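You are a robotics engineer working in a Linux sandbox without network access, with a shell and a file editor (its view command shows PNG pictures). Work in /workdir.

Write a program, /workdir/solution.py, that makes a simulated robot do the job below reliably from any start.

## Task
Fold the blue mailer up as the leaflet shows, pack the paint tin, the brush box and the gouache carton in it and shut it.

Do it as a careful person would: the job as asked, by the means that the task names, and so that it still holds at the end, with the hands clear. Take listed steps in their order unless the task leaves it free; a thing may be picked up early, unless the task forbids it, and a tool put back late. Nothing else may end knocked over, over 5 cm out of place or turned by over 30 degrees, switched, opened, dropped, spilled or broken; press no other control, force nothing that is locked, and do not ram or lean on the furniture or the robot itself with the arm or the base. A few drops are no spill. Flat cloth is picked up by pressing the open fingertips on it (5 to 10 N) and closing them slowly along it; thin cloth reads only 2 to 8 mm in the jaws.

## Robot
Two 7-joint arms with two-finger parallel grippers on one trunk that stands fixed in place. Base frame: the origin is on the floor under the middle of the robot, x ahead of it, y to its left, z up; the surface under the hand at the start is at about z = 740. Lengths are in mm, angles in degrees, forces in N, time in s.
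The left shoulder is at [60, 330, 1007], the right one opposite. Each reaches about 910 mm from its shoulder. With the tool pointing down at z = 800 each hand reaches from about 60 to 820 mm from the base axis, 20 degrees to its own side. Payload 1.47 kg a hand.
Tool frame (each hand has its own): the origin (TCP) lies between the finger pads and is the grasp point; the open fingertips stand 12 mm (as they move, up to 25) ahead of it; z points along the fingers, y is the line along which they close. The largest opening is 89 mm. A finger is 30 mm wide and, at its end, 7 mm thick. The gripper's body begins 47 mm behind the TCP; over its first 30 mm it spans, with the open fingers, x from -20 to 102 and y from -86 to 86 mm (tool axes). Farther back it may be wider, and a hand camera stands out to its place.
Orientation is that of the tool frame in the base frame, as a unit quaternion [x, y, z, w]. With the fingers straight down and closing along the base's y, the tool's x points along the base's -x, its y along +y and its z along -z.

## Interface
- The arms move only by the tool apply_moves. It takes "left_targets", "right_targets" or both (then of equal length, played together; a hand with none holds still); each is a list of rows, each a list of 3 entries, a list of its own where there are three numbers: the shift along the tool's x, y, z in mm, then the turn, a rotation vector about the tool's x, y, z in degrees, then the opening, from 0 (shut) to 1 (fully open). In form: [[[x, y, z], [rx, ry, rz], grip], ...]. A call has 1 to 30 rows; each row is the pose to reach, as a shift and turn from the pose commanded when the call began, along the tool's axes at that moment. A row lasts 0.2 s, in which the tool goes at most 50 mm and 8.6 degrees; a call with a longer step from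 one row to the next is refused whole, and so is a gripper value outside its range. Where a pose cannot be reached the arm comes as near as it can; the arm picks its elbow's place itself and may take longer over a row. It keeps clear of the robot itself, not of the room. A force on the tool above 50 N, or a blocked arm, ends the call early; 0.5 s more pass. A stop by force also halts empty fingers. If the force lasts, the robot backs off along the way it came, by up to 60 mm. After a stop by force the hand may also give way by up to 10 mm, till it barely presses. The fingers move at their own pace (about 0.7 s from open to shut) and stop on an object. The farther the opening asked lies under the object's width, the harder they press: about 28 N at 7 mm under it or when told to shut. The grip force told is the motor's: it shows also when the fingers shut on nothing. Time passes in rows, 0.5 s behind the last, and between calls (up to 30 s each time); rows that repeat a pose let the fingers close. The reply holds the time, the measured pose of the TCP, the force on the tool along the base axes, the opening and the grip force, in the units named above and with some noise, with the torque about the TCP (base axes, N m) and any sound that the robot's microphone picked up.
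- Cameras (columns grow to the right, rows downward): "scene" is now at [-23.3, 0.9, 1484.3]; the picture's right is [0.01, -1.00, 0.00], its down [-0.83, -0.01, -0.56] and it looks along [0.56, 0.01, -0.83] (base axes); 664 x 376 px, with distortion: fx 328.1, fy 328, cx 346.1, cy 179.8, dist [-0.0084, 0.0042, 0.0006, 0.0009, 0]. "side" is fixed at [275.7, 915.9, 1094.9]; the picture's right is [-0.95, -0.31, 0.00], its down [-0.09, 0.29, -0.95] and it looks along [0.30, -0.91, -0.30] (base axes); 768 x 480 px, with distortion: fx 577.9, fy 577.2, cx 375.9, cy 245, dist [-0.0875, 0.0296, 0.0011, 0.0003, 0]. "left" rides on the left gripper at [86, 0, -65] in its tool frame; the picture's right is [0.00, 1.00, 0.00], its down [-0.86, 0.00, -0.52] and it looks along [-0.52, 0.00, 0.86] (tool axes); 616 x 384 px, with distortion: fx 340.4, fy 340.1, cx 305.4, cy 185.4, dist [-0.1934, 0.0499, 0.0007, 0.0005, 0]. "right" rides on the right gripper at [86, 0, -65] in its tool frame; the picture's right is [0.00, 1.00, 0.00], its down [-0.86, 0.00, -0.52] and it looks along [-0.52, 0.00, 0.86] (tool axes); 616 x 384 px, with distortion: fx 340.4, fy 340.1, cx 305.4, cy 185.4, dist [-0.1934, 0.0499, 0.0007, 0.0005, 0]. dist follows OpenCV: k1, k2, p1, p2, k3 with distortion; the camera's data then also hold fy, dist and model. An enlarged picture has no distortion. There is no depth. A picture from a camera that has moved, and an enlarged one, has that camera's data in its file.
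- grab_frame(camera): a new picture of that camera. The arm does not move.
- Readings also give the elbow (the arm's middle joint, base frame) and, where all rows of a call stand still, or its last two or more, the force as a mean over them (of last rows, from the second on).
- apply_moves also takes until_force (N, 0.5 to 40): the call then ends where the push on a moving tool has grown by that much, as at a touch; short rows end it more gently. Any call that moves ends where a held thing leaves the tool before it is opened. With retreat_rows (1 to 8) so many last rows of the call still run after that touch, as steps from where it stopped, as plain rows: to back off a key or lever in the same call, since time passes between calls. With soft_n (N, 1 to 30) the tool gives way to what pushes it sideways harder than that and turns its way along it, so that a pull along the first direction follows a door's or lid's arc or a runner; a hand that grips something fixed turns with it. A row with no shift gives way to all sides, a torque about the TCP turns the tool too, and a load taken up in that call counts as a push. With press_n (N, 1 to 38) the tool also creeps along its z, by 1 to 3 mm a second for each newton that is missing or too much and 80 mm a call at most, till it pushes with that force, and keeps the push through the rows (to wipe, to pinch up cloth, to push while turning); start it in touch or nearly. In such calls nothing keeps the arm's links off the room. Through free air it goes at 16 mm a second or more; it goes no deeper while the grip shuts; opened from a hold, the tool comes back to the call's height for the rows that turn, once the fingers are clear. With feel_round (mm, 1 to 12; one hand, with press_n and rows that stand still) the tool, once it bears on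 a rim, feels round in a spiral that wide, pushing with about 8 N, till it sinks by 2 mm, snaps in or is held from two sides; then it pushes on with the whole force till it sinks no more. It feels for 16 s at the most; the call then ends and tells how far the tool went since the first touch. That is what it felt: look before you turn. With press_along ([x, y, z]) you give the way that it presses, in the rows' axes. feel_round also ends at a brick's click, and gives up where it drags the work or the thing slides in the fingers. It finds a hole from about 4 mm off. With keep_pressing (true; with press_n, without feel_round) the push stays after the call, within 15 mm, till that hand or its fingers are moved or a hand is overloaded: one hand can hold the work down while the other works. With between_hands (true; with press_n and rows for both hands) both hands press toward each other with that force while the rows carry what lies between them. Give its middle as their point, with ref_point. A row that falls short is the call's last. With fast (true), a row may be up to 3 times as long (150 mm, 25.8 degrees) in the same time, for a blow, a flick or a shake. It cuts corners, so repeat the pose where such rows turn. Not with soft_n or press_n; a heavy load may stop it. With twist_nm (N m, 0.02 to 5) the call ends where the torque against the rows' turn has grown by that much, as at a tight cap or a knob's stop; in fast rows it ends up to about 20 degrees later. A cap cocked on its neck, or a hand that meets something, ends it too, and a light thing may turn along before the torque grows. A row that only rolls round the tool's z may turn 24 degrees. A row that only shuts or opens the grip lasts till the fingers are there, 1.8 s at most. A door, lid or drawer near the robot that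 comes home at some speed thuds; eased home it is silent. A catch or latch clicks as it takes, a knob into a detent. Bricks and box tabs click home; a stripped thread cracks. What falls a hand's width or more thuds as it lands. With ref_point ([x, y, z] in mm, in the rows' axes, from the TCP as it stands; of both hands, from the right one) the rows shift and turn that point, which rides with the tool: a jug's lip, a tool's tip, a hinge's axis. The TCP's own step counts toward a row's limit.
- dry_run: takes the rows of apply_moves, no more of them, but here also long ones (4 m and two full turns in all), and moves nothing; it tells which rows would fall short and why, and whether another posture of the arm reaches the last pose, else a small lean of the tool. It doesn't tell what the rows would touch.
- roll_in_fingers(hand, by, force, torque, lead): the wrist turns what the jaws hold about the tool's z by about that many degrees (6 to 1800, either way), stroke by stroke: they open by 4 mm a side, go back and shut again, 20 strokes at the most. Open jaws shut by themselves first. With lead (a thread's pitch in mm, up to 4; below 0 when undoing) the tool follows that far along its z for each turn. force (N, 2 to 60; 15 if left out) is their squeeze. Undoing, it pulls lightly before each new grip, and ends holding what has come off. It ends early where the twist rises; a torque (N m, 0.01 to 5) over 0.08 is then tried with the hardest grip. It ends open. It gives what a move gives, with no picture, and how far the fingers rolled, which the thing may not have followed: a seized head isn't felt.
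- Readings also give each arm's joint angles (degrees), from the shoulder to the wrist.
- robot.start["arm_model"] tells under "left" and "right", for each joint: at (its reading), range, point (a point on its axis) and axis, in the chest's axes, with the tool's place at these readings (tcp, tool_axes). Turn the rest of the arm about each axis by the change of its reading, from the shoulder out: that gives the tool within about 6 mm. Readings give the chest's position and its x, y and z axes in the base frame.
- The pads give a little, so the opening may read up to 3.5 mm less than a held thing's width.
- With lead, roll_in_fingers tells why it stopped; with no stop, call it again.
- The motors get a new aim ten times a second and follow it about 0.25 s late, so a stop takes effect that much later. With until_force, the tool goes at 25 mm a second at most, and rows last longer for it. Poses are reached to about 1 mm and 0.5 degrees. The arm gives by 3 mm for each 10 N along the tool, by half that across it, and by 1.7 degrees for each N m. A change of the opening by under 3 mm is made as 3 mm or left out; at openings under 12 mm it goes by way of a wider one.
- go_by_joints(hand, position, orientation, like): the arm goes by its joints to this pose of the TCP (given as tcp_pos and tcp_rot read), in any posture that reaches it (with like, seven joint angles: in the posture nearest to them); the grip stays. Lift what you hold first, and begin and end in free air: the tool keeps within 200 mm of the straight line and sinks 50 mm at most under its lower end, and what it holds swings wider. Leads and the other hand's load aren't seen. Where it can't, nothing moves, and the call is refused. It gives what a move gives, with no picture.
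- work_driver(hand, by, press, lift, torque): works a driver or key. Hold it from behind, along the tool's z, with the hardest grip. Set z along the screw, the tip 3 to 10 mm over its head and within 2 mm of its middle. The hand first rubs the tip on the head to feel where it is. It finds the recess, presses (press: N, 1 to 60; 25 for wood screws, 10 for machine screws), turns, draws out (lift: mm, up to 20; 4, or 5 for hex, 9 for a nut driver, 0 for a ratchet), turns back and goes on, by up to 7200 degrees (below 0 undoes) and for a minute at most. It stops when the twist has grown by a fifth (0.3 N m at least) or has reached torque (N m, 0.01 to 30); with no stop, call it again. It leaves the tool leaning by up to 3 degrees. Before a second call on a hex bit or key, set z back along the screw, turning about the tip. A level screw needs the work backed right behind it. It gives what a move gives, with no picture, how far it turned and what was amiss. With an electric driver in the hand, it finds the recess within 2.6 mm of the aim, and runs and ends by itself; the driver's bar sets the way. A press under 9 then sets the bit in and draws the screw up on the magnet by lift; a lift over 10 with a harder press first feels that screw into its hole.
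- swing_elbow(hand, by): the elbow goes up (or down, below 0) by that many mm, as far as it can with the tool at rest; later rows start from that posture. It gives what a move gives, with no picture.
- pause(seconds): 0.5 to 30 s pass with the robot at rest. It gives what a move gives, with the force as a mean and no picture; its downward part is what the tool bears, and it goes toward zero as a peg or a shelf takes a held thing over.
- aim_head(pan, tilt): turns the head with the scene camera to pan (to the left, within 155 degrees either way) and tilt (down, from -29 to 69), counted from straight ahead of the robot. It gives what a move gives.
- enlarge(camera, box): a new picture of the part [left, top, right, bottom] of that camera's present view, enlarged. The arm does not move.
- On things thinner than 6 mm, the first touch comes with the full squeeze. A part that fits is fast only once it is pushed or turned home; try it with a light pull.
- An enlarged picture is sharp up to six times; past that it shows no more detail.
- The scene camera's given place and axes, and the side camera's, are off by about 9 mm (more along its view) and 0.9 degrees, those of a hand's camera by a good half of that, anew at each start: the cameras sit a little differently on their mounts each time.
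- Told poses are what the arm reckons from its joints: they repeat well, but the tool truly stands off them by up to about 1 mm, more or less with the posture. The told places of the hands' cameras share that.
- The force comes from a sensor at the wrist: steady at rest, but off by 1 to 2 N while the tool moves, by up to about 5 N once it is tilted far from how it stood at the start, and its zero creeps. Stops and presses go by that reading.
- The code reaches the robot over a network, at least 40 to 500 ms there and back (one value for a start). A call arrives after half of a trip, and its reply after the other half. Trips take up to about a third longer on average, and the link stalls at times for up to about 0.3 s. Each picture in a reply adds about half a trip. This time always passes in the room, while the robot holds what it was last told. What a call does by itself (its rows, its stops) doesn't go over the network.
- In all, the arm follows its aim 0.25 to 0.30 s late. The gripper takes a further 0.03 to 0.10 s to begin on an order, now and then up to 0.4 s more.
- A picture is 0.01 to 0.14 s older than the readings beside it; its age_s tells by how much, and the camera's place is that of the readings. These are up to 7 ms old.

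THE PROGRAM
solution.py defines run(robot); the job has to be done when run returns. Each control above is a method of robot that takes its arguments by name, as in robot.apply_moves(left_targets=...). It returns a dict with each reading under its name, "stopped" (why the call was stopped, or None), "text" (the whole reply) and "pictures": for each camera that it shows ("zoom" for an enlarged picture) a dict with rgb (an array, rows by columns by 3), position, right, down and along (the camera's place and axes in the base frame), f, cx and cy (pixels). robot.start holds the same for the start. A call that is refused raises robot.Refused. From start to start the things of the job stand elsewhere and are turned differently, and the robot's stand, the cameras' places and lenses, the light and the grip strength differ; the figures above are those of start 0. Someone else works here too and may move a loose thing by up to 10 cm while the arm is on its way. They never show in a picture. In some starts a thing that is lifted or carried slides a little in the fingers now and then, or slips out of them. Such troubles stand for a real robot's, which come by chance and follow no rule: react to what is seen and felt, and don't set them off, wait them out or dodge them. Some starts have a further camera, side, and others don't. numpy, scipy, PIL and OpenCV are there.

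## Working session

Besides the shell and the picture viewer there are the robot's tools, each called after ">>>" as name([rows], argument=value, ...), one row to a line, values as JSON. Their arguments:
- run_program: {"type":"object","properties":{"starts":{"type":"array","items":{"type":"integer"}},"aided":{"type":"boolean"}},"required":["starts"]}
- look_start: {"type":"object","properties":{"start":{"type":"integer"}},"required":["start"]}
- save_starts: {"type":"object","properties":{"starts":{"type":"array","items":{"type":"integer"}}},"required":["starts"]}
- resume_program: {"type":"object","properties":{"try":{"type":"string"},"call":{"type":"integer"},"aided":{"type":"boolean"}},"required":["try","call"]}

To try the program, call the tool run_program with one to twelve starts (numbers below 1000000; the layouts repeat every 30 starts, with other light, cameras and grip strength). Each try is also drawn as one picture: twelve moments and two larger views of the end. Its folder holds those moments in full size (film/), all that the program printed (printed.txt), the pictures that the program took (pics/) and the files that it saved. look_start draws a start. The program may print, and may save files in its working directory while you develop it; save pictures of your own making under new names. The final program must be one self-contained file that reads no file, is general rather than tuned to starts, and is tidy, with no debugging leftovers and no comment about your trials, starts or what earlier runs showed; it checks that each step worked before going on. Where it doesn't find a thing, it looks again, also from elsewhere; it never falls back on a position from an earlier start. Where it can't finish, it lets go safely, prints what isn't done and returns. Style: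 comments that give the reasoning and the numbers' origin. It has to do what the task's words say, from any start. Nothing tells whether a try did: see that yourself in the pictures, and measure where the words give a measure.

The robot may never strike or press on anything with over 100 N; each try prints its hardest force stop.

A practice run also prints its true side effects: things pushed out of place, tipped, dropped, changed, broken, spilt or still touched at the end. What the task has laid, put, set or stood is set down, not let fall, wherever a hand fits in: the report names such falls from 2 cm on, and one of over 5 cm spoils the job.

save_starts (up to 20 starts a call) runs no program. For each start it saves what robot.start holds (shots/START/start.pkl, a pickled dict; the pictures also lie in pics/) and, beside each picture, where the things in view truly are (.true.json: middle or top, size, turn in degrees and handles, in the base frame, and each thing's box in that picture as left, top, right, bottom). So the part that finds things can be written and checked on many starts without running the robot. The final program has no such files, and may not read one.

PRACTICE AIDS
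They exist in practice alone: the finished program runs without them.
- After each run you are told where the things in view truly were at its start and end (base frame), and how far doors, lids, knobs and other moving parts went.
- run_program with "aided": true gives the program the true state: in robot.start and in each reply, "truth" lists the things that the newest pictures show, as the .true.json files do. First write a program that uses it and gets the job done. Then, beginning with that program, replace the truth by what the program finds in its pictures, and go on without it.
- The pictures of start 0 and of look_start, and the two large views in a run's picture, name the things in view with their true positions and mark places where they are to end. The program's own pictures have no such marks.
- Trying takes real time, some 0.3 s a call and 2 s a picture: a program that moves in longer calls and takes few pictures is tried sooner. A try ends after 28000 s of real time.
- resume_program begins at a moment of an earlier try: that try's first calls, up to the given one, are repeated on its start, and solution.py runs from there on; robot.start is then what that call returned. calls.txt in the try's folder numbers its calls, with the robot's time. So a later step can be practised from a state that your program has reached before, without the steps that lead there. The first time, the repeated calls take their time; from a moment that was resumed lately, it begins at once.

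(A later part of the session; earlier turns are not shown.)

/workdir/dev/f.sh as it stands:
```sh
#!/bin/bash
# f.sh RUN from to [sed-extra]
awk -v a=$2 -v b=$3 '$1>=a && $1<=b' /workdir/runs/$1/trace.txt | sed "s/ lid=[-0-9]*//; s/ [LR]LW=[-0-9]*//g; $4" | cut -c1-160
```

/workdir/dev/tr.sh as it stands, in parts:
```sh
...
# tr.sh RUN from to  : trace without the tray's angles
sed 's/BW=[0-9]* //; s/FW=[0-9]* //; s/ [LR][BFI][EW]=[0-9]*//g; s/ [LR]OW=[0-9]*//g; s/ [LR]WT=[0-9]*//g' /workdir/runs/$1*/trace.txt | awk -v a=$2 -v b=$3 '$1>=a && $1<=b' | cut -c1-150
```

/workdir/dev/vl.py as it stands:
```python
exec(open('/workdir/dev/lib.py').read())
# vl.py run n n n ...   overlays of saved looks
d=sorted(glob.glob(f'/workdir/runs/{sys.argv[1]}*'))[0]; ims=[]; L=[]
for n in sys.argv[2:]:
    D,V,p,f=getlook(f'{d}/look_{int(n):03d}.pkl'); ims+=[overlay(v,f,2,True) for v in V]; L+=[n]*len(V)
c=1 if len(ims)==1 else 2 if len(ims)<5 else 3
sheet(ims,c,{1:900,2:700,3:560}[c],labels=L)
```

```bash
cd /workdir; echo 15; dev/f.sh 079_start15 128 170 's/BW=[0-9]* //; s/FW=[0-9]* //; s/ L[BF]E=[0-9]*//g' | awk 'NR<16 || NR%3==0'; echo 6 front; dev/f.sh 079_start6 22 43; echo 23; dev/f.sh 079_start23 42 48; echo 24;  dev/f.sh 079_start24 44 50; echo 4; sed -n '/== 1/,$p' runs/079_start4/log.txt | head -8
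```

```text
15
128 apply 313s |l -68,-61,49 F-1,0,3 g3 |r 99,-35,8 F0,-0,0 g8 | RBE=82 RFE=88 @-1,-0,3 -1 t1
129 apply 315s |l -68,-61,49 F-1,0,3 g3 |r 99,-35,6 F2,-0,4 g8 | RBE=82 RFE=88 @-1,-0,3 -1 t1
130 apply 316s |l -68,-61,49 F-2,0,2 g3 |r 98,-35,6 F5,-1,10 g8 | RBE=82 RFE=89 @-1,-0,3 -1 t1
131 apply 317s |l -68,-61,49 F-2,0,2 g3 |r 98,-35,5 F6,-1,14 g9 | RBE=82 RFE=89 @-1,-0,3 -1 t1
132 apply 319s |l -68,-62,49 F-3,0,2 g3 |r 98,-35,5 F10,-2,21 g10 | RBE=82 RFE=89 @-1,-0,3 -1 t1
133 apply 320s |l -68,-62,49 F-3,0,3 g3 |r 97,-35,5 F14,-3,27 g10 | RBE=82 RFE=89 @-2,-1,3 -1 t1
134 apply 322s |l -68,-62,49 F-3,0,3 g3 |r 97,-35,5 F15,-3,32 g10 | RBE=82 RFE=89 @-2,-1,3 0 t1
135 apply 324s |l -68,-61,50 F-4,-1,4 g3 |r 96,-35,5 F19,-3,39 g10 | RBE=82 RFE=89 ROW=2 @-3,0,4 0 t1
136 apply 326s |l -67,-62,48 F-0,0,0 g3 |r 99,-35,15 F0,-0,0 g8 | RBE=82 RFE=89 @-0,-1,3 -1 t1
137 apply 327s |l -67,-61,49 F0,0,0 g3 |r 99,-35,15 F0,0,0 g8 | RBE=82 RFE=89 @-0,0,3 -1 t1
138 apply 328s |l -67,-61,49 F-0,0,0 g3 |r 99,-35,15 F-0,0,0 g16 | RBE=82 RFE=85 @-0,0,3 -1 t1
139 apply 330s |l -67,-61,49 F0,0,0 g3 |r 99,-35,18 F-0,-0,0 g16 | RBE=82 RFE=84 @-0,0,3 -1 t1
140 apply 333s |l -67,-61,49 F-0,-0,0 g3 |r 99,-35,18 F0,-0,0 g6 | RBE=82 RFE=90 @-0,0,3 -1 t1
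141 apply 334s |l -67,-61,49 F0,0,0 g3 |r 100,-35,12 F0,-0,0 g6 | RBE=82 RFE=89 @-0,0,3 -1 t1
142 apply 336s |l -67,-61,49 F-0,0,0 g3 |r 99,-35,8 F0,0,0 g6 | RBE=82 RFE=90 @-0,0,3 -1 t1
145 apply 340s |l -68,-61,49 F-2,0,-1 g3 |r 98,-35,5 F7,-2,16 g7 | RBE=82 RFE=90 @-1,-0,3 -1 t1
148 apply 344s |l -68,-61,49 F-3,0,-1 g3 |r 97,-35,5 F15,-3,32 g8 | RBE=82 RFE=91 ROW=2 @-1,-0,3 -1 t1
151 apply 349s |l -67,-61,49 F-1,-0,0 g3 |r 99,-35,15 F-0,-0,0 g6 | RBE=82 RFE=90 @-0,0,3 -1 t1
154 apply 354s |l -67,-61,49 F-0,0,-0 g3 |r 99,-34,17 F-0,0,1 g8 | RBE=82 RFE=90 @0,0,3 -1 t1
157 apply 358s |l -67,-61,49 F-0,0,-2 g3 |r 98,-35,6 F1,-0,4 g8 | RBE=82 RFE=90 @-0,0,3 -1 t1
160 apply 363s |l -68,-61,49 F-2,-0,-3 g3 |r 97,-35,5 F7,-2,21 g9 | RBE=82 RFE=90 @-0,0,3 -1 t1
163 apply 367s |l -68,-61,49 F-4,-0,-2 g3 |r 96,-35,5 F17,-3,39 g10 | RBE=82 RFE=91 ROW=2 @-2,1,4 -1 t1
166 apply 371s |l -67,-61,50 F-1,-0,0 g3 |r 100,-35,15 F0,-0,0 g16 | RBE=82 RFE=85 @0,0,3 -1 t2
169 go_by 378s |l -67,-61,50 F-0,-1,0 g3 | RBE=82 RFE=81 @0,0,3 -1 t2
6 front
22 apply 33s |r -45,-148,25 F-0,0,0 g0 |  @-2,-1,1 0
23 go_by 35s |l -40,31,72 F0,-0,-0 g0 |r -44,-148,25 F0,0,0 g0 |  @-2,-1,1 0
24 apply 36s |l -40,31,28 F0,-0,0 g0 |r -45,-149,25 F0,0,0 g0 |  @-2,-1,1 0
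26 apply 38s |l -40,31,13 F0,-0,0 g0 |r -45,-144,7 F-0,-0,0 g0 |  @-2,-1,1 0
27 apply 40s |l -41,31,5 F0,-0,1 g0 |r -45,-144,7 F0,-0,0 g0 |  @-2,-1,1 0
28 apply 42s |l -41,31,5 F0,-0,1 g0 |r -45,-144,1 F0,-0,1 g0 |  @-2,-1,1 0
29 apply 43s |l -41,31,4 F1,2,7 g0 |r -45,-144,1 F0,-0,0 g0 |  @-2,-1,1 0
30 apply 45s |l -40,31,4 F-1,2,19 g0 |r -45,-144,1 F0,-0,0 g0 |  @-2,-1,1 0
31 apply 47s |l -40,31,4 F-0,4,22 g0 |r -45,-144,1 F0,-0,0 g0 |  @-2,-1,1 0
32 apply 48s |l -40,31,4 F0,6,25 g0 |r -45,-144,1 F0,-0,0 g0 |  @-2,-1,1 0
33 apply 49s |l -41,31,3 F0,7,26 g0 |r -45,-144,1 F0,-0,0 g0 |  @-2,-1,1 0
34 apply 51s |l -41,31,3 F0,7,26 g0 |r -45,-137,1 F5,-10,6 g0 |  @-2,-1,1 0
35 apply 53s |l -41,31,3 F0,6,28 g0 |r -45,-137,1 F-1,-9,2 g0 |  @-2,-1,1 0
36 apply 54s |l -41,31,3 F0,6,28 g0 |r -45,-137,1 F1,-13,4 g0 |  @-2,-1,1 0
37 apply 60s |l -41,31,3 F0,6,29 g0 |r -45,-113,40 F0,-0,0 g0 |  @-2,-1,1 0
38 apply 66s |l -41,31,4 F0,6,28 g0 |r -44,-54,54 F0,-0,0 g0 |  @-2,-1,1 0
39 apply 69s |l -41,31,4 F0,5,29 g0 |r -45,-140,60 F0,-0,0 g0 |  @-2,-1,1 0
40 apply 70s |l -41,31,72 F0,-0,-0 g0 |r -45,-140,59 F0,-0,0 g0 |  @-2,-4,1 0
41 go_by 72s |r -45,-141,59 F0,-0,0 g0 |  @-2,-4,1 0
42 apply 73s |r -45,-146,102 F0,-0,0 g0 |  @-2,-4,1 0
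43 go_by 76s |  @-2,-4,1 0
23
42 apply 80s |l 49,32,4 F1,7,28 g0 |r 45,-137,0 F-1,-12,1 g0 |  @0,-1,1 -0
43 apply 85s |l 49,32,4 F1,7,28 g0 |r 45,-123,41 F1,-11,3 g0 | FW=36 @0,-1,1 -0
44 apply 92s |l 49,32,4 F1,7,28 g0 |r 44,-54,57 F-0,-1,5 g0 | FW=104 @0,-1,1 -0
45 apply 93s |l 49,32,4 F1,7,28 g0 |r 44,-63,58 F1,-1,7 g0 | FW=96 @0,-1,1 -0
46 apply 94s |l 49,32,4 F1,7,28 g0 |r 44,-63,58 F1,-1,6 g0 | FW=97 @0,-1,1 -0
47 apply 95s |l 49,32,4 F1,7,28 g0 |r 44,-63,58 F-0,-1,5 g0 | FW=96 @0,-1,1 -0
48 apply 96s |l 49,32,4 F1,7,28 g0 |r 44,-63,58 F-0,-1,5 g0 | FW=96 @0,-1,1 -0
24
44 apply 88s |l -41,31,4 F-1,8,27 g0 |r -45,-132,1 F0,-13,3 g0 |  @0,1,1 0
45 apply 93s |l -41,31,4 F-1,8,27 g0 |r -45,-121,39 F3,-12,3 g0 | FW=33 @0,1,1 0
46 apply 100s |l -41,31,4 F-1,8,28 g0 |r -47,-54,58 F1,-2,6 g0 | FW=101 @0,1,1 0
47 apply 102s |l -41,30,4 F-1,7,28 g0 |r -45,-129,60 F1,-0,0 g0 | FW=55 @0,1,1 0
48 apply 103s |l -41,30,4 F-1,7,28 g0 |r -45,-128,60 F1,-0,0 g0 | FW=55 @0,1,1 0
49 apply 104s |l -41,30,4 F-1,7,28 g0 |r -45,-128,60 F0,-0,0 g0 | FW=55 @0,1,1 0
50 apply 105s |l -41,30,4 F-1,7,28 g0 |r -45,-128,60 F0,-0,0 g0 | FW=55 @-0,0,1 0
4
== 1 olding up the front wall n=45 t=93 
   fit 46 s0.97 c775 (591,257,-88) e(-1,-1,-0)
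   fit 46 s0.77 c778 (598,257,-88) e(6,-1,-0)
   fit 49 s0.68 c182 (599,260,-88) e(7,2,-0)
   fit 49 s0.77 c183 (599,263,-88) e(7,5,-0) back=-7/0
   at call 49 FW=56
Trouble in folding up the back wall: the mailer is 6 mm and 0 degrees off its place.
   fit 53 s0.83 c783 (600,258,-88) e(8,0,-0)
```

```bash
cd /workdir; export OMP_NUM_THREADS=1; dev/f.sh 079_start15 116 127 's/BW=[0-9]* //; s/FW=[0-9]* //; s/ L[BF]E=[0-9]*//g'; grep -A3 "== 4" runs/079_start15/log.txt | cut -c1-140; python3 dev/fake.py 23 | grep near | head; python3 dev/vl.py 079_start4 46 49
```

```text
116 apply 283s |l -68,-62,48 F-0,-0,0 g3 | RBE=82 RFE=81 @-0,-1,3 -1 t1
117 go_by 287s |l -68,-62,48 F-0,-0,0 g3 |r 279,-15,85 F-0,-1,1 g0 | RFE=81 @-0,-1,3 -1 t1
118 apply 289s |l -72,-62,51 F-0,0,0 g3 |r 274,-15,7 F-1,-0,1 g0 | RFE=81 @-5,-0,4 -1 t2
119 apply 291s |l -72,-62,50 F0,-0,-0 g3 |r 236,-15,7 F-1,-1,3 g0 | RBE=82 RFE=81 @-5,-0,4 -1 t2
120 apply 292s |l -69,-61,50 F-2,-1,4 g3 |r 237,-15,7 F-0,-0,1 g0 | RBE=82 RFE=81 @-3,0,4 -1 t1
121 apply 296s |l -68,-61,50 F-1,-0,3 g3 |r 108,-15,125 F-0,-0,0 g0 | RBE=82 RFE=81 @-2,1,4 -1 t1
122 apply 300s |l -68,-61,49 F-1,-0,3 g3 |r 96,-15,68 F-0,0,0 g75 | RBE=82 RFE=81 @-2,1,4 -1 t1
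123 apply 302s |l -68,-61,49 F-1,-0,3 g3 |r 99,-15,25 F-0,0,0 g75 | RBE=82 RFE=81 @-2,1,4 -1 t1
124 apply 305s |l -68,-61,49 F-1,-0,3 g3 |r 99,-15,25 F-0,0,0 g18 | RBE=82 RFE=83 @-1,-0,3 -1 t1
125 apply 306s |l -68,-61,49 F-2,-0,3 g3 |r 99,-35,18 F-0,-0,0 g18 | RBE=82 RFE=82 @-1,-0,3 -1 t1
126 apply 309s |l -68,-61,49 F-1,-0,3 g3 |r 100,-35,18 F-0,-0,0 g8 | RBE=82 RFE=88 @-1,-0,3 -1 t1
127 apply 312s |l -68,-61,49 F-1,0,3 g3 |r 99,-35,12 F0,0,0 g8 | RBE=82 RFE=88 @-1,-0,3 -1 t1
== 4 olding in the right ears n=114 t=280 
   fit 115 s0.94 c776 (477,301,-111) e(1,-0,1)t1 RBE=57/82 ROW=-2/0? RWT=3/-0? RIW=0/-0?
   fit 115 s0.94 c777 (477,301,-111) e(1,-0,1)t1 RBE=57/82 ROW=-2/0? RWT=3/-0? RIW=0/-0?
   STOP 136 stopped in row 8 (right hand): the held thing left the tool; the commanded pose is now the measured one
  near  1 3 -16 -23 [ 309.6  295.3 1058.4   46. ] [ 390.6  292.9 1118.7   52. ] [68.3 51.4 -0.2 68.5  0.2 60.1 -8.8]
  near  1 -1 -16 -23 [ 312.1  294.7 1061.2   46. ] [ 390.6  292.9 1118.7   52. ] [68.1 51.2 -0.2 68.3  0.2 60.5 -9.1]
  near  1 -6 -16 -23 [ 316.2  293.7 1064.8   46. ] [ 390.6  292.9 1118.7   52. ] [67.8 51.1 -0.2 67.9  0.2 61.  -9.4]
  near  1 3 -16 -41 [ 193.6  321.8 1056.5   46. ] [  87.6  336.4 1085.7   62. ] [ 84.8  49.9 -13.   71.6 -17.5  60.1   8.3]
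  near  1 -2 -16 -41 [ 191.3  322.5 1066.8   46. ] [  87.6  336.4 1085.7   62. ] [ 83.7  49.  -10.3  71.4 -14.1  60.8   6.9]
  near  -1 0 -42 -17 [  70.9  332.7 1047.2   62. ] [ 149.5  249.9 1044.1   52. ] [-13.7  15.9  24.2 127.9  -8.9  53.   93.9]
  near  -1 2 -42 -17 [  67.3  332.  1048.1   62. ] [ 149.5  249.9 1044.1   52. ] [-14.6  10.8  25.4 126.5  -6.   59.   91.8]
  near F -1 2 -42 -17 [  67.3  332.  1048.1   62. ] [ 149.5  249.9 1044.1   52. ] [-14.6  10.8  25.4 126.5  -6.   59.   91.8]
  near F -1 3 -42 -17 [  66.3  331.8 1048.3   62. ] [ 149.5  249.9 1044.1   52. ] [-15.2   9.3  24.3 126.5  -5.7  59.6  84.3]
  near  -1 2 -7 -10 [428.4 266.  880.   22. ] [379.7 269.7 876.5  25. ] [ 22.1  -1.7 -21.3 143.6  -1.   37.9 159.5]
```

View /workdir/view/m.png

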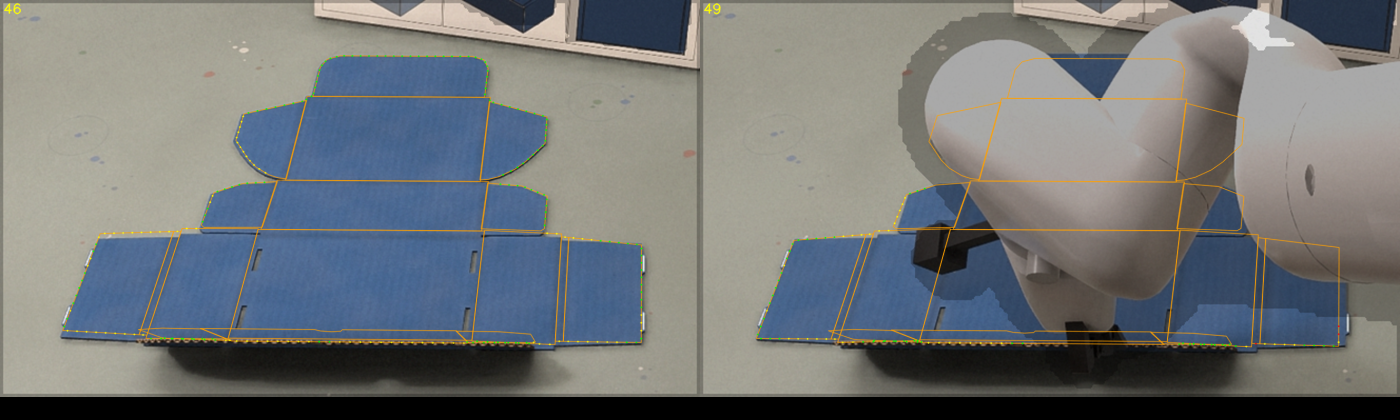

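```bash
cd /workdir; ls; ls src dev; wc -l src/*; cat src/1_rig*
```

```text
__pycache__
dev
pics
runs
shots
solution.py
src
start0
view
dev:
base.py
e1.py
e10.py
e11.py
e12.py
e13.py
e2.py
e3.py
e4.py
e5.py
e6.py
e7.py
e8.py
e9.py
ed.py
f.sh
fake.py
fitk.py
hook.py
kin.py
lay.py
lib.py
mk.sh
mont.py
out.sh
rect.py
rf.py
src_0410
src_0530
src_0600
steps.py
summ.py
t1.py
t10.py
t11.py
t12.py
t13.py
t14.py
t15.py
t16.py
t17.py
t18.py
t19.py
t2.py
t20.py
t21.py
t22.py
t23.py
t24.py
t25.py
t3.py
t4.py
t5.py
t6.py
t7.py
t8.py
t9.py
tr.sh
v1.py
vl.py
wall.py
x.py
x1.py
x2.py

src:
1_rig.py
2_bodies.py
3_sight.py
4_job.py
5_fold.py
6_pack.py
  464 src/1_rig.py
  141 src/2_bodies.py
  374 src/3_sight.py
  238 src/4_job.py
  375 src/5_fold.py
  393 src/6_pack.py
 1985 total
"""Fold a die-cut mailer, pack three goods in it and shut it, with two arms.

The mailer weighs under a newton and its creases are far stiffer than its grip on the table, so
one hand always holds it while the other folds.  Folded card springs back: a crease keeps about
0.63 of (fold - 8 degrees) after some seconds, so every panel is folded well past its place.

A jointed model of the mailer is fitted to the pictures before and after each step.  The fit says
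where to go and whether the step worked; a step that did not is tried again.

Lengths are in mm, angles in degrees, forces in N.
"""
import itertools
import math
import re
from collections import namedtuple
from functools import partial

import cv2
import numpy as np
from scipy.spatial.transform import Rotation
from scipy.stats import theilslopes


class Trouble(Exception):
    """A step did not go as meant; the hands let go and it may be tried again."""


class Refusal(Trouble):
    """The robot refused a call, and nothing has moved."""


# ---------------------------------------------------------------------------------- geometry

TABLE = 740.0
UP = np.array([0.0, 0.0, 1.0])
DOWN = -UP
LEFT, RIGHT = -1, 1                  # a side is also the sign of the mailer's u on that side
HAND = {LEFT: "left", RIGHT: "right"}

FULL = 88.8                          # the largest opening, as it reads
TIP = 24.0                           # shut fingertips stand this far ahead of the TCP
PAD = 6.3                            # a fingertip's thickness
PAD_HALF = 15.0                      # and half its width

# A pose of a hand: the TCP, the tool's axes as columns, the opening.  None leaves a part as it is.
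Pose = namedtuple("Pose", "p R gap")
STAY = Pose(None, None, None)


def sin(angle):
    return math.sin(math.radians(angle))


def cos(angle):
    return math.cos(math.radians(angle))


def vec(*parts):
    return np.array(parts, float)


def unit(v):
    return np.asarray(v, float) / np.linalg.norm(v)


def turned(axis, angle):
    return Rotation.from_rotvec(unit(axis) * math.radians(angle)).as_matrix()


def turn_of(R):
    """The rotation vector of R, in degrees."""
    return np.degrees(Rotation.from_matrix(R).as_rotvec())


def wrap(angle, period=360):
    return (angle + period / 2) % period - period / 2


def tip_ahead(gap):
    """How far the fingertips stand ahead of the TCP: they swing on links 55 mm long."""
    return math.sqrt(55 ** 2 - (gap / 2 - 8.9) ** 2) - 30


def jaws(gap):
    return Pose(None, None, gap)


def wait(seconds):
    return [STAY] * round(seconds / 0.2)


def shifted(pose, by):
    return pose._replace(p=pose.p + by)


def steps_between(a, b, step, turn):
    """How many rows it takes from pose a to pose b."""
    swing = np.linalg.norm(turn_of(a.R.T @ b.R))
    return max(1, math.ceil(max(np.linalg.norm(b.p - a.p) / step, swing / turn) - 1e-6))


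def between(a, b, count):
    """Poses on the straight way from a (left out) to b, all with b's opening."""
    swing = Rotation.from_matrix(a.R.T @ b.R).as_rotvec()
    return [Pose(a.p + (b.p - a.p) * t, a.R @ Rotation.from_rotvec(swing * t).as_matrix(), b.gap)
            for t in np.arange(1, count + 1) / count]


class Place:
    """A frame on the table.  For the mailer, u runs to its right, v to its back and w up."""

    def __init__(self, x, y, yaw):
        self.x, self.y, self.yaw = float(x), float(y), float(yaw)
        self.origin = vec(x, y, TABLE)
        self.R = turned(UP, yaw)

    def world(self, points):
        return self.origin + np.asarray(points, float) @ self.R.T

    def local(self, points):
        return (np.asarray(points, float) - self.origin) @ self.R

    def pose(self, at, z, x, gap=None, spot=(0, 0, TIP)):
        """The hand with its z and x axes along these, and the given spot of the tool at a point."""
        z = unit(z)
        x = unit(x - z * (z @ x))
        R = self.R @ np.column_stack([x, np.cross(z, x), z])
        return Pose(self.world(at) - R @ spot, R, gap)

    def apart(self, other):
        """The distance and the turn to another place."""
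        return vec(math.hypot(other.x - self.x, other.y - self.y), abs(wrap(other.yaw - self.yaw)))


BASE = Place(0, 0, 0)


# -------------------------------------------------------------------------------------- arms

Plan = namedtuple("Plan", "score postures")

WRIST_LEVER = 200.0      # weighs a radian of turn against mm of shift in the inverse kinematics


class Arm:
    """One arm's kinematics, to choose postures and to foresee where the links will be."""

    def __init__(self, model, chest, chest_axes):
        axes = np.array(chest_axes, float)
        self.at = np.array(model["at"], float)
        self.low, self.high = np.array(model["range"], float).T
        self.points = chest + np.array(model["point"]) @ axes
        self.axes = np.array([unit(a) for a in model["axis"]]) @ axes
        self.tcp = chest + np.array(model["tcp"]) @ axes
        self.tool = (np.array(model["tool_axes"]) @ axes).T
        # A wall runs along the table's right end.  Till that is seen, the arm's y stays above
        # this bound, which is about where its own shoulder ends.
        self.bound = -445.0

    def forward(self, q):
        """The TCP, the tool's axes, and a point on and the direction of each joint's axis."""
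        turns = Rotation.from_rotvec(self.axes * np.radians(q - self.at)[:, None]).as_matrix()
        R, t = np.eye(3), np.zeros(3)
        points, axes = np.empty((7, 3)), np.empty((7, 3))
        for i, turn in enumerate(turns):
            points[i], axes[i] = R @ self.points[i] + t, R @ self.axes[i]
            t = t + R @ (self.points[i] - turn @ self.points[i])
            R = R @ turn
        return R @ self.tcp + t, R @ self.tool, points, axes

    def reach(self, pose, q, fresh=False):
        """The posture for a pose by least joint motion from q, as the robot does it in rows.

        A fresh search keeps q's swing of the elbow (joint 3) and stays within the joints' ranges.
        """
        for _ in range(50 if fresh else 15):
            p, R, points, axes = self.forward(q)
            error = np.r_[pose.p - p, WRIST_LEVER * np.radians(turn_of(pose.R @ R.T))]
            if np.linalg.norm(error) < 0.5:
                return q
            J = np.vstack([np.cross(axes, p - points).T, WRIST_LEVER * axes.T])
            if fresh:
                J[:, 2] = 0
            step = np.degrees(J.T @ np.linalg.solve(J @ J.T + 30 * np.eye(6), error))
            q = q + step * min(1, 25 / np.abs(step).max())
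            if fresh:
                q = np.clip(np.r_[q[:6], wrap(q[6])], self.low, self.high)
        return None

    def follow(self, q, way):
        """The postures along a way that begins at posture q, or None if it is out of reach."""
        postures = [q]
        for a, b in zip(way, way[1:]):
            for pose in between(a, b, steps_between(a, b, 50, 15)):
                postures.append(self.reach(pose, postures[-1]))
                if postures[-1] is None:
                    return None
        return np.array(postures)

    def rate(self, postures, other=None, gap=0):
        """The room left in the joints, in degrees (20 at best), less a price for odd postures and
        for coming near the wall or the other arm's balls."""
        room = min(np.minimum(postures - self.low, self.high - postures).min(),
                   postures[:, 3].min() - 25)              # a straight elbow has no reach left
        room = min(room, 8 + room / 3, 20)
        bodies = [self.balls(q, gap) for q in postures]
        apart = 99 if other is None else min(clearance(balls, other) for balls in bodies[::-2])
        swing = np.abs(postures[:, 2]).max()
        return (room - max(0, swing - 15) / 7 - max(0, 15 - apart) / 1.5
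                - max(0, 5 - min(map(self.wall_room, bodies))))

    def wall_room(self, balls):
        return (balls[:, 1] - balls[:, 3]).min() - self.bound

    def plan(self, way, other=None):
        """The best postures for a way; the score is below zero if there are no good ones."""
        toward = way[0].p - self.points[0]
        heading = math.degrees(math.atan2(toward[1], toward[0])) * self.axes[0][2]
        best, gap = Plan(-99, None), max(pose.gap or 0 for pose in way)
        for swing in (0, 25, -25, 50, -50):
            found = []
            for roll in (0, 90, -90):
                q = self.reach(way[0], vec(heading, 10, swing, 100, roll, 70, 0), fresh=True)
                if q is None or any(np.abs(q - known).max() < 10 for known in found):
                    continue
                found.append(q)
                postures = self.follow(q, way)
                if postures is not None:
                    best = max(best, Plan(self.rate(postures, other, gap), postures), key=lambda plan: plan.score)
            if best.score > 15 - abs(swing) / 10:
                break
        return best

    def balls(self, q, gap):
        """Balls (x, y, z, radius) that cover the arm and hand; the sizes are off its pictures."""
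        p, R, at, axes = self.forward(q)
        bend = at[4] - axes[4] * 342.5 * np.sign(axes[4] @ (at[4] - at[3]))
        links = ((at[0], at[2], 62), (at[3] - 40 * axes[3], at[3] + 40 * axes[3], 62),
                 (at[3], bend, 58), (bend, at[4], 52),
                 (at[4] - 40 * axes[5], at[4] + 40 * axes[5], 52), (at[6] - 110 * R[:, 2], at[6], 46))
        balls = [(*point, radius) for a, b, radius in links
                 for point in np.linspace(a, b, round(np.linalg.norm(b - a) / 40) + 1)]
        hand = [(0, 0, -120, 42), (-36, 0, -100, 28), (86, 0, -65, 25), (55, 0, -85, 22)]
        for s in (-1, 1):
            hand += [(0, 18 * s, -80, 38), (0, (36 + 0.36 * gap) * s, -48, 22),
                     (0, (gap / 2 + 8) * s, -18, 20), (0, (gap / 2 + 2) * s, tip_ahead(gap) - 14, 17)]
        return np.array(balls + [(*(p + R @ ball[:3]), ball[3]) for ball in hand])


def clearance(balls, others):
    """The least gap between two sets of balls."""
    distance = np.linalg.norm(balls[:, None, :3] - others[None, :, :3], axis=2)
    return (distance - balls[:, None, 3] - others[None, :, 3]).min()


# Where the hands wait: high up, beside the work and out of the head camera's view of it.
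PARK = {LEFT: BASE.pose((390, 500, 260), DOWN, vec(1, -1, 0)),
        RIGHT: BASE.pose((400, -320, 280), DOWN, vec(1, 1, 0))}


class Rig:
    """The robot's controls in terms of poses in the base frame."""

    def __init__(self, robot):
        self.robot = robot
        self.now = start = robot.start
        self.arms = {side: Arm(start["arm_model"][hand], np.array(start["chest position"]),
                               start["chest axes"]) for side, hand in HAND.items()}
        self.told = {side: self.measured(side) for side in HAND}
        self.holds = {}                        # side: the opening under which the thing is lost
        self.clicks = 0
        self.things = list                     # gives a set of balls for each thing to keep off

    def call(self, control, **arguments):
        try:
            reply = getattr(self.robot, control)(**arguments)
        except self.robot.Refused as refusal:
            raise Refusal(f"{control} was refused: {refusal}") from None
        self.now = {**self.now, **reply}       # a reply with only a picture has no readings
        self.clicks += sum(line.count("click") for line in reply["text"].splitlines()
                           if line.startswith("heard"))
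        return reply

    def read(self, side, name):
        return np.array(self.now[f"{HAND[side]}_{name}"], float)

    def opening(self, side):
        return float(self.read(side, "opening"))

    def measured(self, side):
        R = Rotation.from_quat(self.read(side, "tcp_rot")).as_matrix()
        return Pose(self.read(side, "tcp_pos"), R, min(self.opening(side), FULL))

    def spot(self, side, spot=(0, 0, TIP)):
        pose = self.measured(side)
        return pose.p + pose.R @ spot

    def balls(self, side):
        return self.arms[side].balls(self.read(side, "joint angles"), self.opening(side))

    def move(self, ways, step=40, turn=8, **options):
        """Play a way (a list of poses) for one hand or both; the n-th poses are reached together.

        step and turn are the mm and degrees per row.  Returns whether until_force ended it.
        """
        rows = {side: [self.told[side]] for side in ways}
        for i in range(max(map(len, ways.values()))):
            goals = {}
            for side, way in ways.items():
                goal = way[i] if i < len(way) else STAY
                goals[side] = Pose(*(old if new is None else new
                                     for old, new in zip(rows[side][-1], goal)))
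            count = max(steps_between(rows[side][-1], goals[side], step, turn) for side in ways)
            for side in ways:
                rows[side] += between(rows[side][-1], goals[side], count)
        for first in range(1, len(rows[side]), 30):
            stop = self.play({side: rows[side][first:first + 30] for side in ways}, options)
            if "as much as was asked" in stop:
                return True
            if "left the tool" in stop:
                # A panel that springs off the fingers is reported like this too.  Nothing that
                # was held is lost (play has seen to that), so go on from the same row.
                row = first + int(re.search(r"row (\d+)", stop).group(1)) - 1
                return self.move({side: rows[side][row:] or [STAY] for side in ways},
                                 step, turn, **options)
            if stop:
                raise Trouble(stop)
        return False

    def play(self, batch, options):
        """One call of apply_moves; returns why it stopped, or an empty text."""
        targets = {}
        for side, poses in batch.items():
            p, R, _ = self.told[side]
            targets[HAND[side] + "_targets"] = [
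                [(R.T @ (pose.p - p)).tolist(), turn_of(R.T @ pose.R).tolist(), pose.gap / FULL]
                for pose in poses]
        reply = self.call("apply_moves", **targets, **options)
        stop = reply["stopped"] or ""
        short = "hand out of reach" in reply["text"]
        for side, poses in batch.items():
            self.told[side] = poses[-1]
            if stop or short or "press_n" in options:
                self.told[side] = self.measured(side)._replace(gap=poses[-1].gap)
        if short:
            raise Trouble("a pose was out of reach")
        for side, least in list(self.holds.items()):
            if self.opening(side) < least:
                del self.holds[side]
                raise Trouble(f"the {HAND[side]} hand lost what it held")
        return stop

    def go(self, side, *way, **options):
        return self.move({side: way}, **options)

    def grip(self, side, what, width, gap=0):
        """Close on a thing of that width; a row of its own lasts till the fingers press."""
        self.go(side, jaws(gap))
        if not width - 1.6 - width / 10 < self.opening(side) < width + 3:
            raise Trouble(f"the {HAND[side]} hand did not get {what} "
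                          f"(it reads {self.opening(side):.1f} mm)")
        self.holds[side] = max(width - 3.5, 1.2)

    def release(self, side, gap):
        self.holds.pop(side, None)
        self.go(side, jaws(gap))

    def touch(self, side, pose, force=2):
        """Feel toward a pose that lies beyond a surface."""
        if not self.go(side, pose, step=1.5, until_force=force):
            raise Trouble(f"the {HAND[side]} hand felt nothing where it should")

    def press(self, side, force):
        """Bear straight down with that force until this hand is moved again."""
        self.go(side, *wait(1.6), press_n=force, keep_pressing=True,
                press_along=(self.told[side].R.T @ DOWN).tolist())

    def exert(self, forces):
        """Shift hands that point down and touch something, till their sensors read these forces.

        An arm gives by 0.3 mm a newton along the fingers, and by about 1 mm across them.
        """
        for _ in range(6):
            missing = {side: force - self.read(side, "force") for side, force in forces.items()}
            if max(np.linalg.norm(error) for error in missing.values()) < 3:
                return
            self.move({side: [shifted(self.told[side], -np.clip(error * (0.6, 0.6, 0.3), -6, 6)), STAY, STAY]
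                       for side, error in missing.items()}, step=3)

    def pause(self, seconds):
        self.call("pause", seconds=seconds)

    def plan(self, side, way, other=None):
        return self.arms[side].plan(way, self.balls(-side) if other is None else other)

    def fly(self, side, *way, other=None):
        """Go by joints to the first pose of a way, in the posture that suits all of the way."""
        plan = self.plan(side, way, other)
        if plan.score < -15:
            raise Trouble(f"the {HAND[side]} arm cannot reach there")
        for route in self.routes(side, plan.postures[0], way[0]):
            for leg, (q, pose) in enumerate(route):
                try:
                    self.call("go_by_joints", hand=HAND[side], position=pose.p.tolist(),
                              orientation=Rotation.from_matrix(pose.R).as_quat().tolist(), like=q.tolist())
                except Refusal:
                    if leg:                      # the other routes do not begin here
                        raise
                    break
                self.told[side] = pose._replace(gap=self.told[side].gap)
                if self.now["stopped"]:
                    self.told[side] = self.measured(side)._replace(gap=self.told[side].gap)
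                    raise Trouble(self.now["stopped"])
            else:
                return
        raise Trouble(f"the {HAND[side]} arm found no way")

    def routes(self, side, goal, pose):
        """The clearest ways by joints to a posture, the short ones first.

        Joints move in step, so the hand swings wide; where that would brush something, the way
        leads over a higher pose above its start or end, or over the parking place, or the joints
        that roll and those that bend take turns.
        """
        arm, gap = self.arms[side], self.opening(side)
        here = self.read(side, "joint angles")
        obstacles = [balls for balls in self.things() + [self.balls(-side)] if len(balls)]

        def room(q):
            balls = arm.balls(q, gap)
            over_table = (balls[:, 2] - balls[:, 3]).min() - TABLE - 25      # goods are 25 high
            return [over_table, 20 + 3 * arm.wall_room(balls)] + [clearance(balls, thing) for thing in obstacles]

        def above(q, low):
            high = shifted(low, UP * max(TABLE + 300 - low.p[2], 0))
            postures = arm.follow(q, [low, high])
            if postures is None or arm.rate(postures) < -10 or high.p[2] < low.p[2] + 30:
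                return []
            return [(postures[-1], high)]

        def halfway(first):
            q = np.where(first, goal, here)
            return [(q, Pose(*arm.forward(q)[:2], None))]

        rise, fall = above(here, self.measured(side)), above(goal, pose)
        rolls = np.arange(7) % 2 == 0
        park = [(arm.plan([PARK[side]]).postures[0], PARK[side])]
        wanted = np.minimum(np.minimum(room(here), room(goal)), 20) - 3
        rated = []
        for via in ([], rise, fall, rise + fall, halfway(rolls), halfway(~rolls), park, rise + park + fall):
            route = via + [(goal, pose)]
            corners = [here] + [q for q, _ in route]
            spare = min((room(q) - wanted).min() for a, b in zip(corners, corners[1:])
                        for q in np.linspace(a, b, int(np.abs(b - a).max() / 6) + 3))
            rated.append((min(spare, 0), route))
        rated.sort(key=lambda pair: -pair[0])
        return [route for spare, route in rated if spare > rated[0][0] - 8]

    def parked(self, side):
        return np.linalg.norm(self.told[side].p - PARK[side].p) < 5

    def park(self, side):
        if not self.parked(side):
            self.fly(side, PARK[side])
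```

```bash
cd /workdir; cat src/2_bodies*
```

```text
# -------------------------------------------------------------------- the mailer and the goods
# All sizes were measured on rectified pictures of the flat die-cut and of the goods.

CARD = 3.0
MID = CARD / 2           # the creases lie in the middle of the card
HALF_U, HALF_V = 102.5, 61.5     # from the middle of the base to its creases
WALL = 68.5              # the height of the front and back walls
EAR_U = 99.3             # the ears' creases
LID = 117.0              # the lid's depth
WING_U = 91.7            # the creases of the lid's wings
RIM = 72.5               # the top of a locked side wall


def die_cut():
    """name: (parent, a point of its crease, the way out from the crease, its flat outline)."""
    def whole(half):
        return half + [(-u, v) for u, v in half[::-1]]

    cut = {
        "base": (None, None, None, whole([(102.5, -61.5), (102.5, 61.5)])),
        "front": ("base", (0, -HALF_V), (0, -1),
                  whole([(0.1, -119), (8, -122.3), (11, -130), (100, -130), (100, -61.5)])),
        "back": ("base", (0, HALF_V), (0, 1), whole([(100, 61.5), (100, 130)])),
        "lid": ("back", (0, HALF_V + WALL), (0, 1), whole([(92.3, 130), (92.3, 247)])),
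        "flap": ("lid", (0, HALF_V + WALL + LID), (0, 1),
                 whole([(86.5, 247), (86.5, 291), (81.5, 303.5), (69, 309)]))}
    ear = [(99.3, 64.3), (153, 64.8), (156.2, 68), (156.2, 112.7), (131.7, 125.6), (99.3, 127.7)]
    wing = [(91.7, 132), (99.5, 133), (109.5, 137), (123.5, 147), (133.5, 158), (150.5, 183),
            (150.5, 220.4), (91.7, 241)]
    for side, hand in HAND.items():
        for name, parent, u, outline in (
                ("front ear", "front", EAR_U, [(u, -v) for u, v in ear]),
                ("back ear", "back", EAR_U, ear),
                ("wing", "lid", WING_U, wing),
                ("outer wall", "base", HALF_U, [(102.5, -62.3), (172, -62.3), (172, 62.3), (102.5, 62.3)]),
                ("wall top", f"{hand} outer wall", 172, [(172, -58.8), (178.7, -58.5), (178.7, 58.5), (172, 58.8)]),
                ("inner wall", f"{hand} wall top", 178.7, [(178.7, -58.5), (244.5, -55), (244.5, 55), (178.7, 58.5)])):
            cut[f"{hand} {name}"] = (parent, (side * u, 0), (side, 0), [(side * u, v) for u, v in outline])
    return cut


def ring(corners, spacing):
    """Points round an outline, anticlockwise and at most that far apart."""
    corners = np.array(corners, float)
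    if cv2.contourArea(corners.astype(np.float32), oriented=True) < 0:
        corners = corners[::-1]
    return np.vstack([np.linspace(a, b, math.ceil(np.linalg.norm(b - a) / spacing), endpoint=False)
                      for a, b in zip(corners, np.roll(corners, -1, axis=0))])


def at_height(points, w):
    return np.column_stack([points, np.full(len(points), w)])


class Body:
    """Something to be found in pictures: a colour, and faces that depend on named values."""

    def __init__(self, **values):
        self.values = values

    def __getitem__(self, name):
        return self.values[name]

    def but(self, changes):
        """A copy with some values changed."""
        copy = object.__new__(type(self))
        copy.__dict__ = {**self.__dict__, "values": {**self.values, **changes}}
        return copy

    @property
    def place(self):
        return Place(self["x"], self["y"], self["yaw"])

    def at(self, place):
        return self.but(dict(x=place.x, y=place.y, yaw=place.yaw))


class Mailer(Body):
    """Stiff panels joined by creases.  A panel's value is its fold, toward the inside."""

    colour = "blue"
    CUT = die_cut()
    RINGS = {name: ring(panel[3], 9) for name, panel in CUT.items()}

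    def __init__(self, x, y, yaw):
        super().__init__(x=x, y=y, yaw=yaw, **{name: 0.0 for name in self.CUT if name != "base"})

    def panels(self):
        """name: (R, t) that carry the flat panel to where it is."""
        place = self.place
        found = {"base": (place.R, place.origin)}
        for name, (parent, point, out, _) in self.CUT.items():
            if parent:
                R, t = found[parent]
                fold, crease = turned(vec(out[1], -out[0], 0), self[name]), vec(*point, MID)
                found[name] = (R @ fold, t + R @ (crease - fold @ crease))
        return found

    def faces(self, names=CUT):
        """Both faces of each panel, anticlockwise as seen from outside; the cut edges are brown."""
        return [face @ R.T + t for name, (R, t) in self.panels().items() if name in names
                for face in (at_height(self.RINGS[name], CARD), at_height(self.RINGS[name][::-1], 0))]

    def outline(self):
        return np.vstack([face[::2] for face in self.faces()[::2]])

    def balls(self):
        middles = [face.mean(axis=0) for face in self.faces()[::2]]
        return at_height(np.vstack([self.outline(), middles]), 5)

    @property
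    def slope(self):
        """The lid's direction: 0 is straight back, 90 upright and 180 shut."""
        return self["back"] + self["lid"]


class Good(Body):
    """A flat block.  z is the height of its middle, and sides tells whether more than its top
    shows its colour.  Rounded edges make it look smaller all round."""

    def __init__(self, name, colour, length, width, height, rounding=0.3):
        super().__init__(x=0.0, y=0.0, yaw=0.0, z=TABLE + height / 2, sides=colour != "white")
        self.name, self.colour = name, colour
        self.length, self.width, self.height = length, width, height
        self.shape = []
        half = vec(length, width, height) / 2 - rounding
        for axis in (2, 0, 1):
            i, j = (axis + 1) % 3, (axis + 2) % 3
            flat = ring([(-half[i], -half[j]), (half[i], -half[j]), (half[i], half[j]), (-half[i], half[j])], 5)
            for sign in (1, -1):
                self.shape.append(np.roll(at_height(flat[::sign], sign * half[axis]), i, axis=1))

    @property
    def middle(self):
        return vec(self["x"], self["y"], self["z"])

    def faces(self):
        R = turned(UP, self["yaw"])
        return [face @ R.T + self.middle for face in self.shape[:6 if self["sides"] else 1]]
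```

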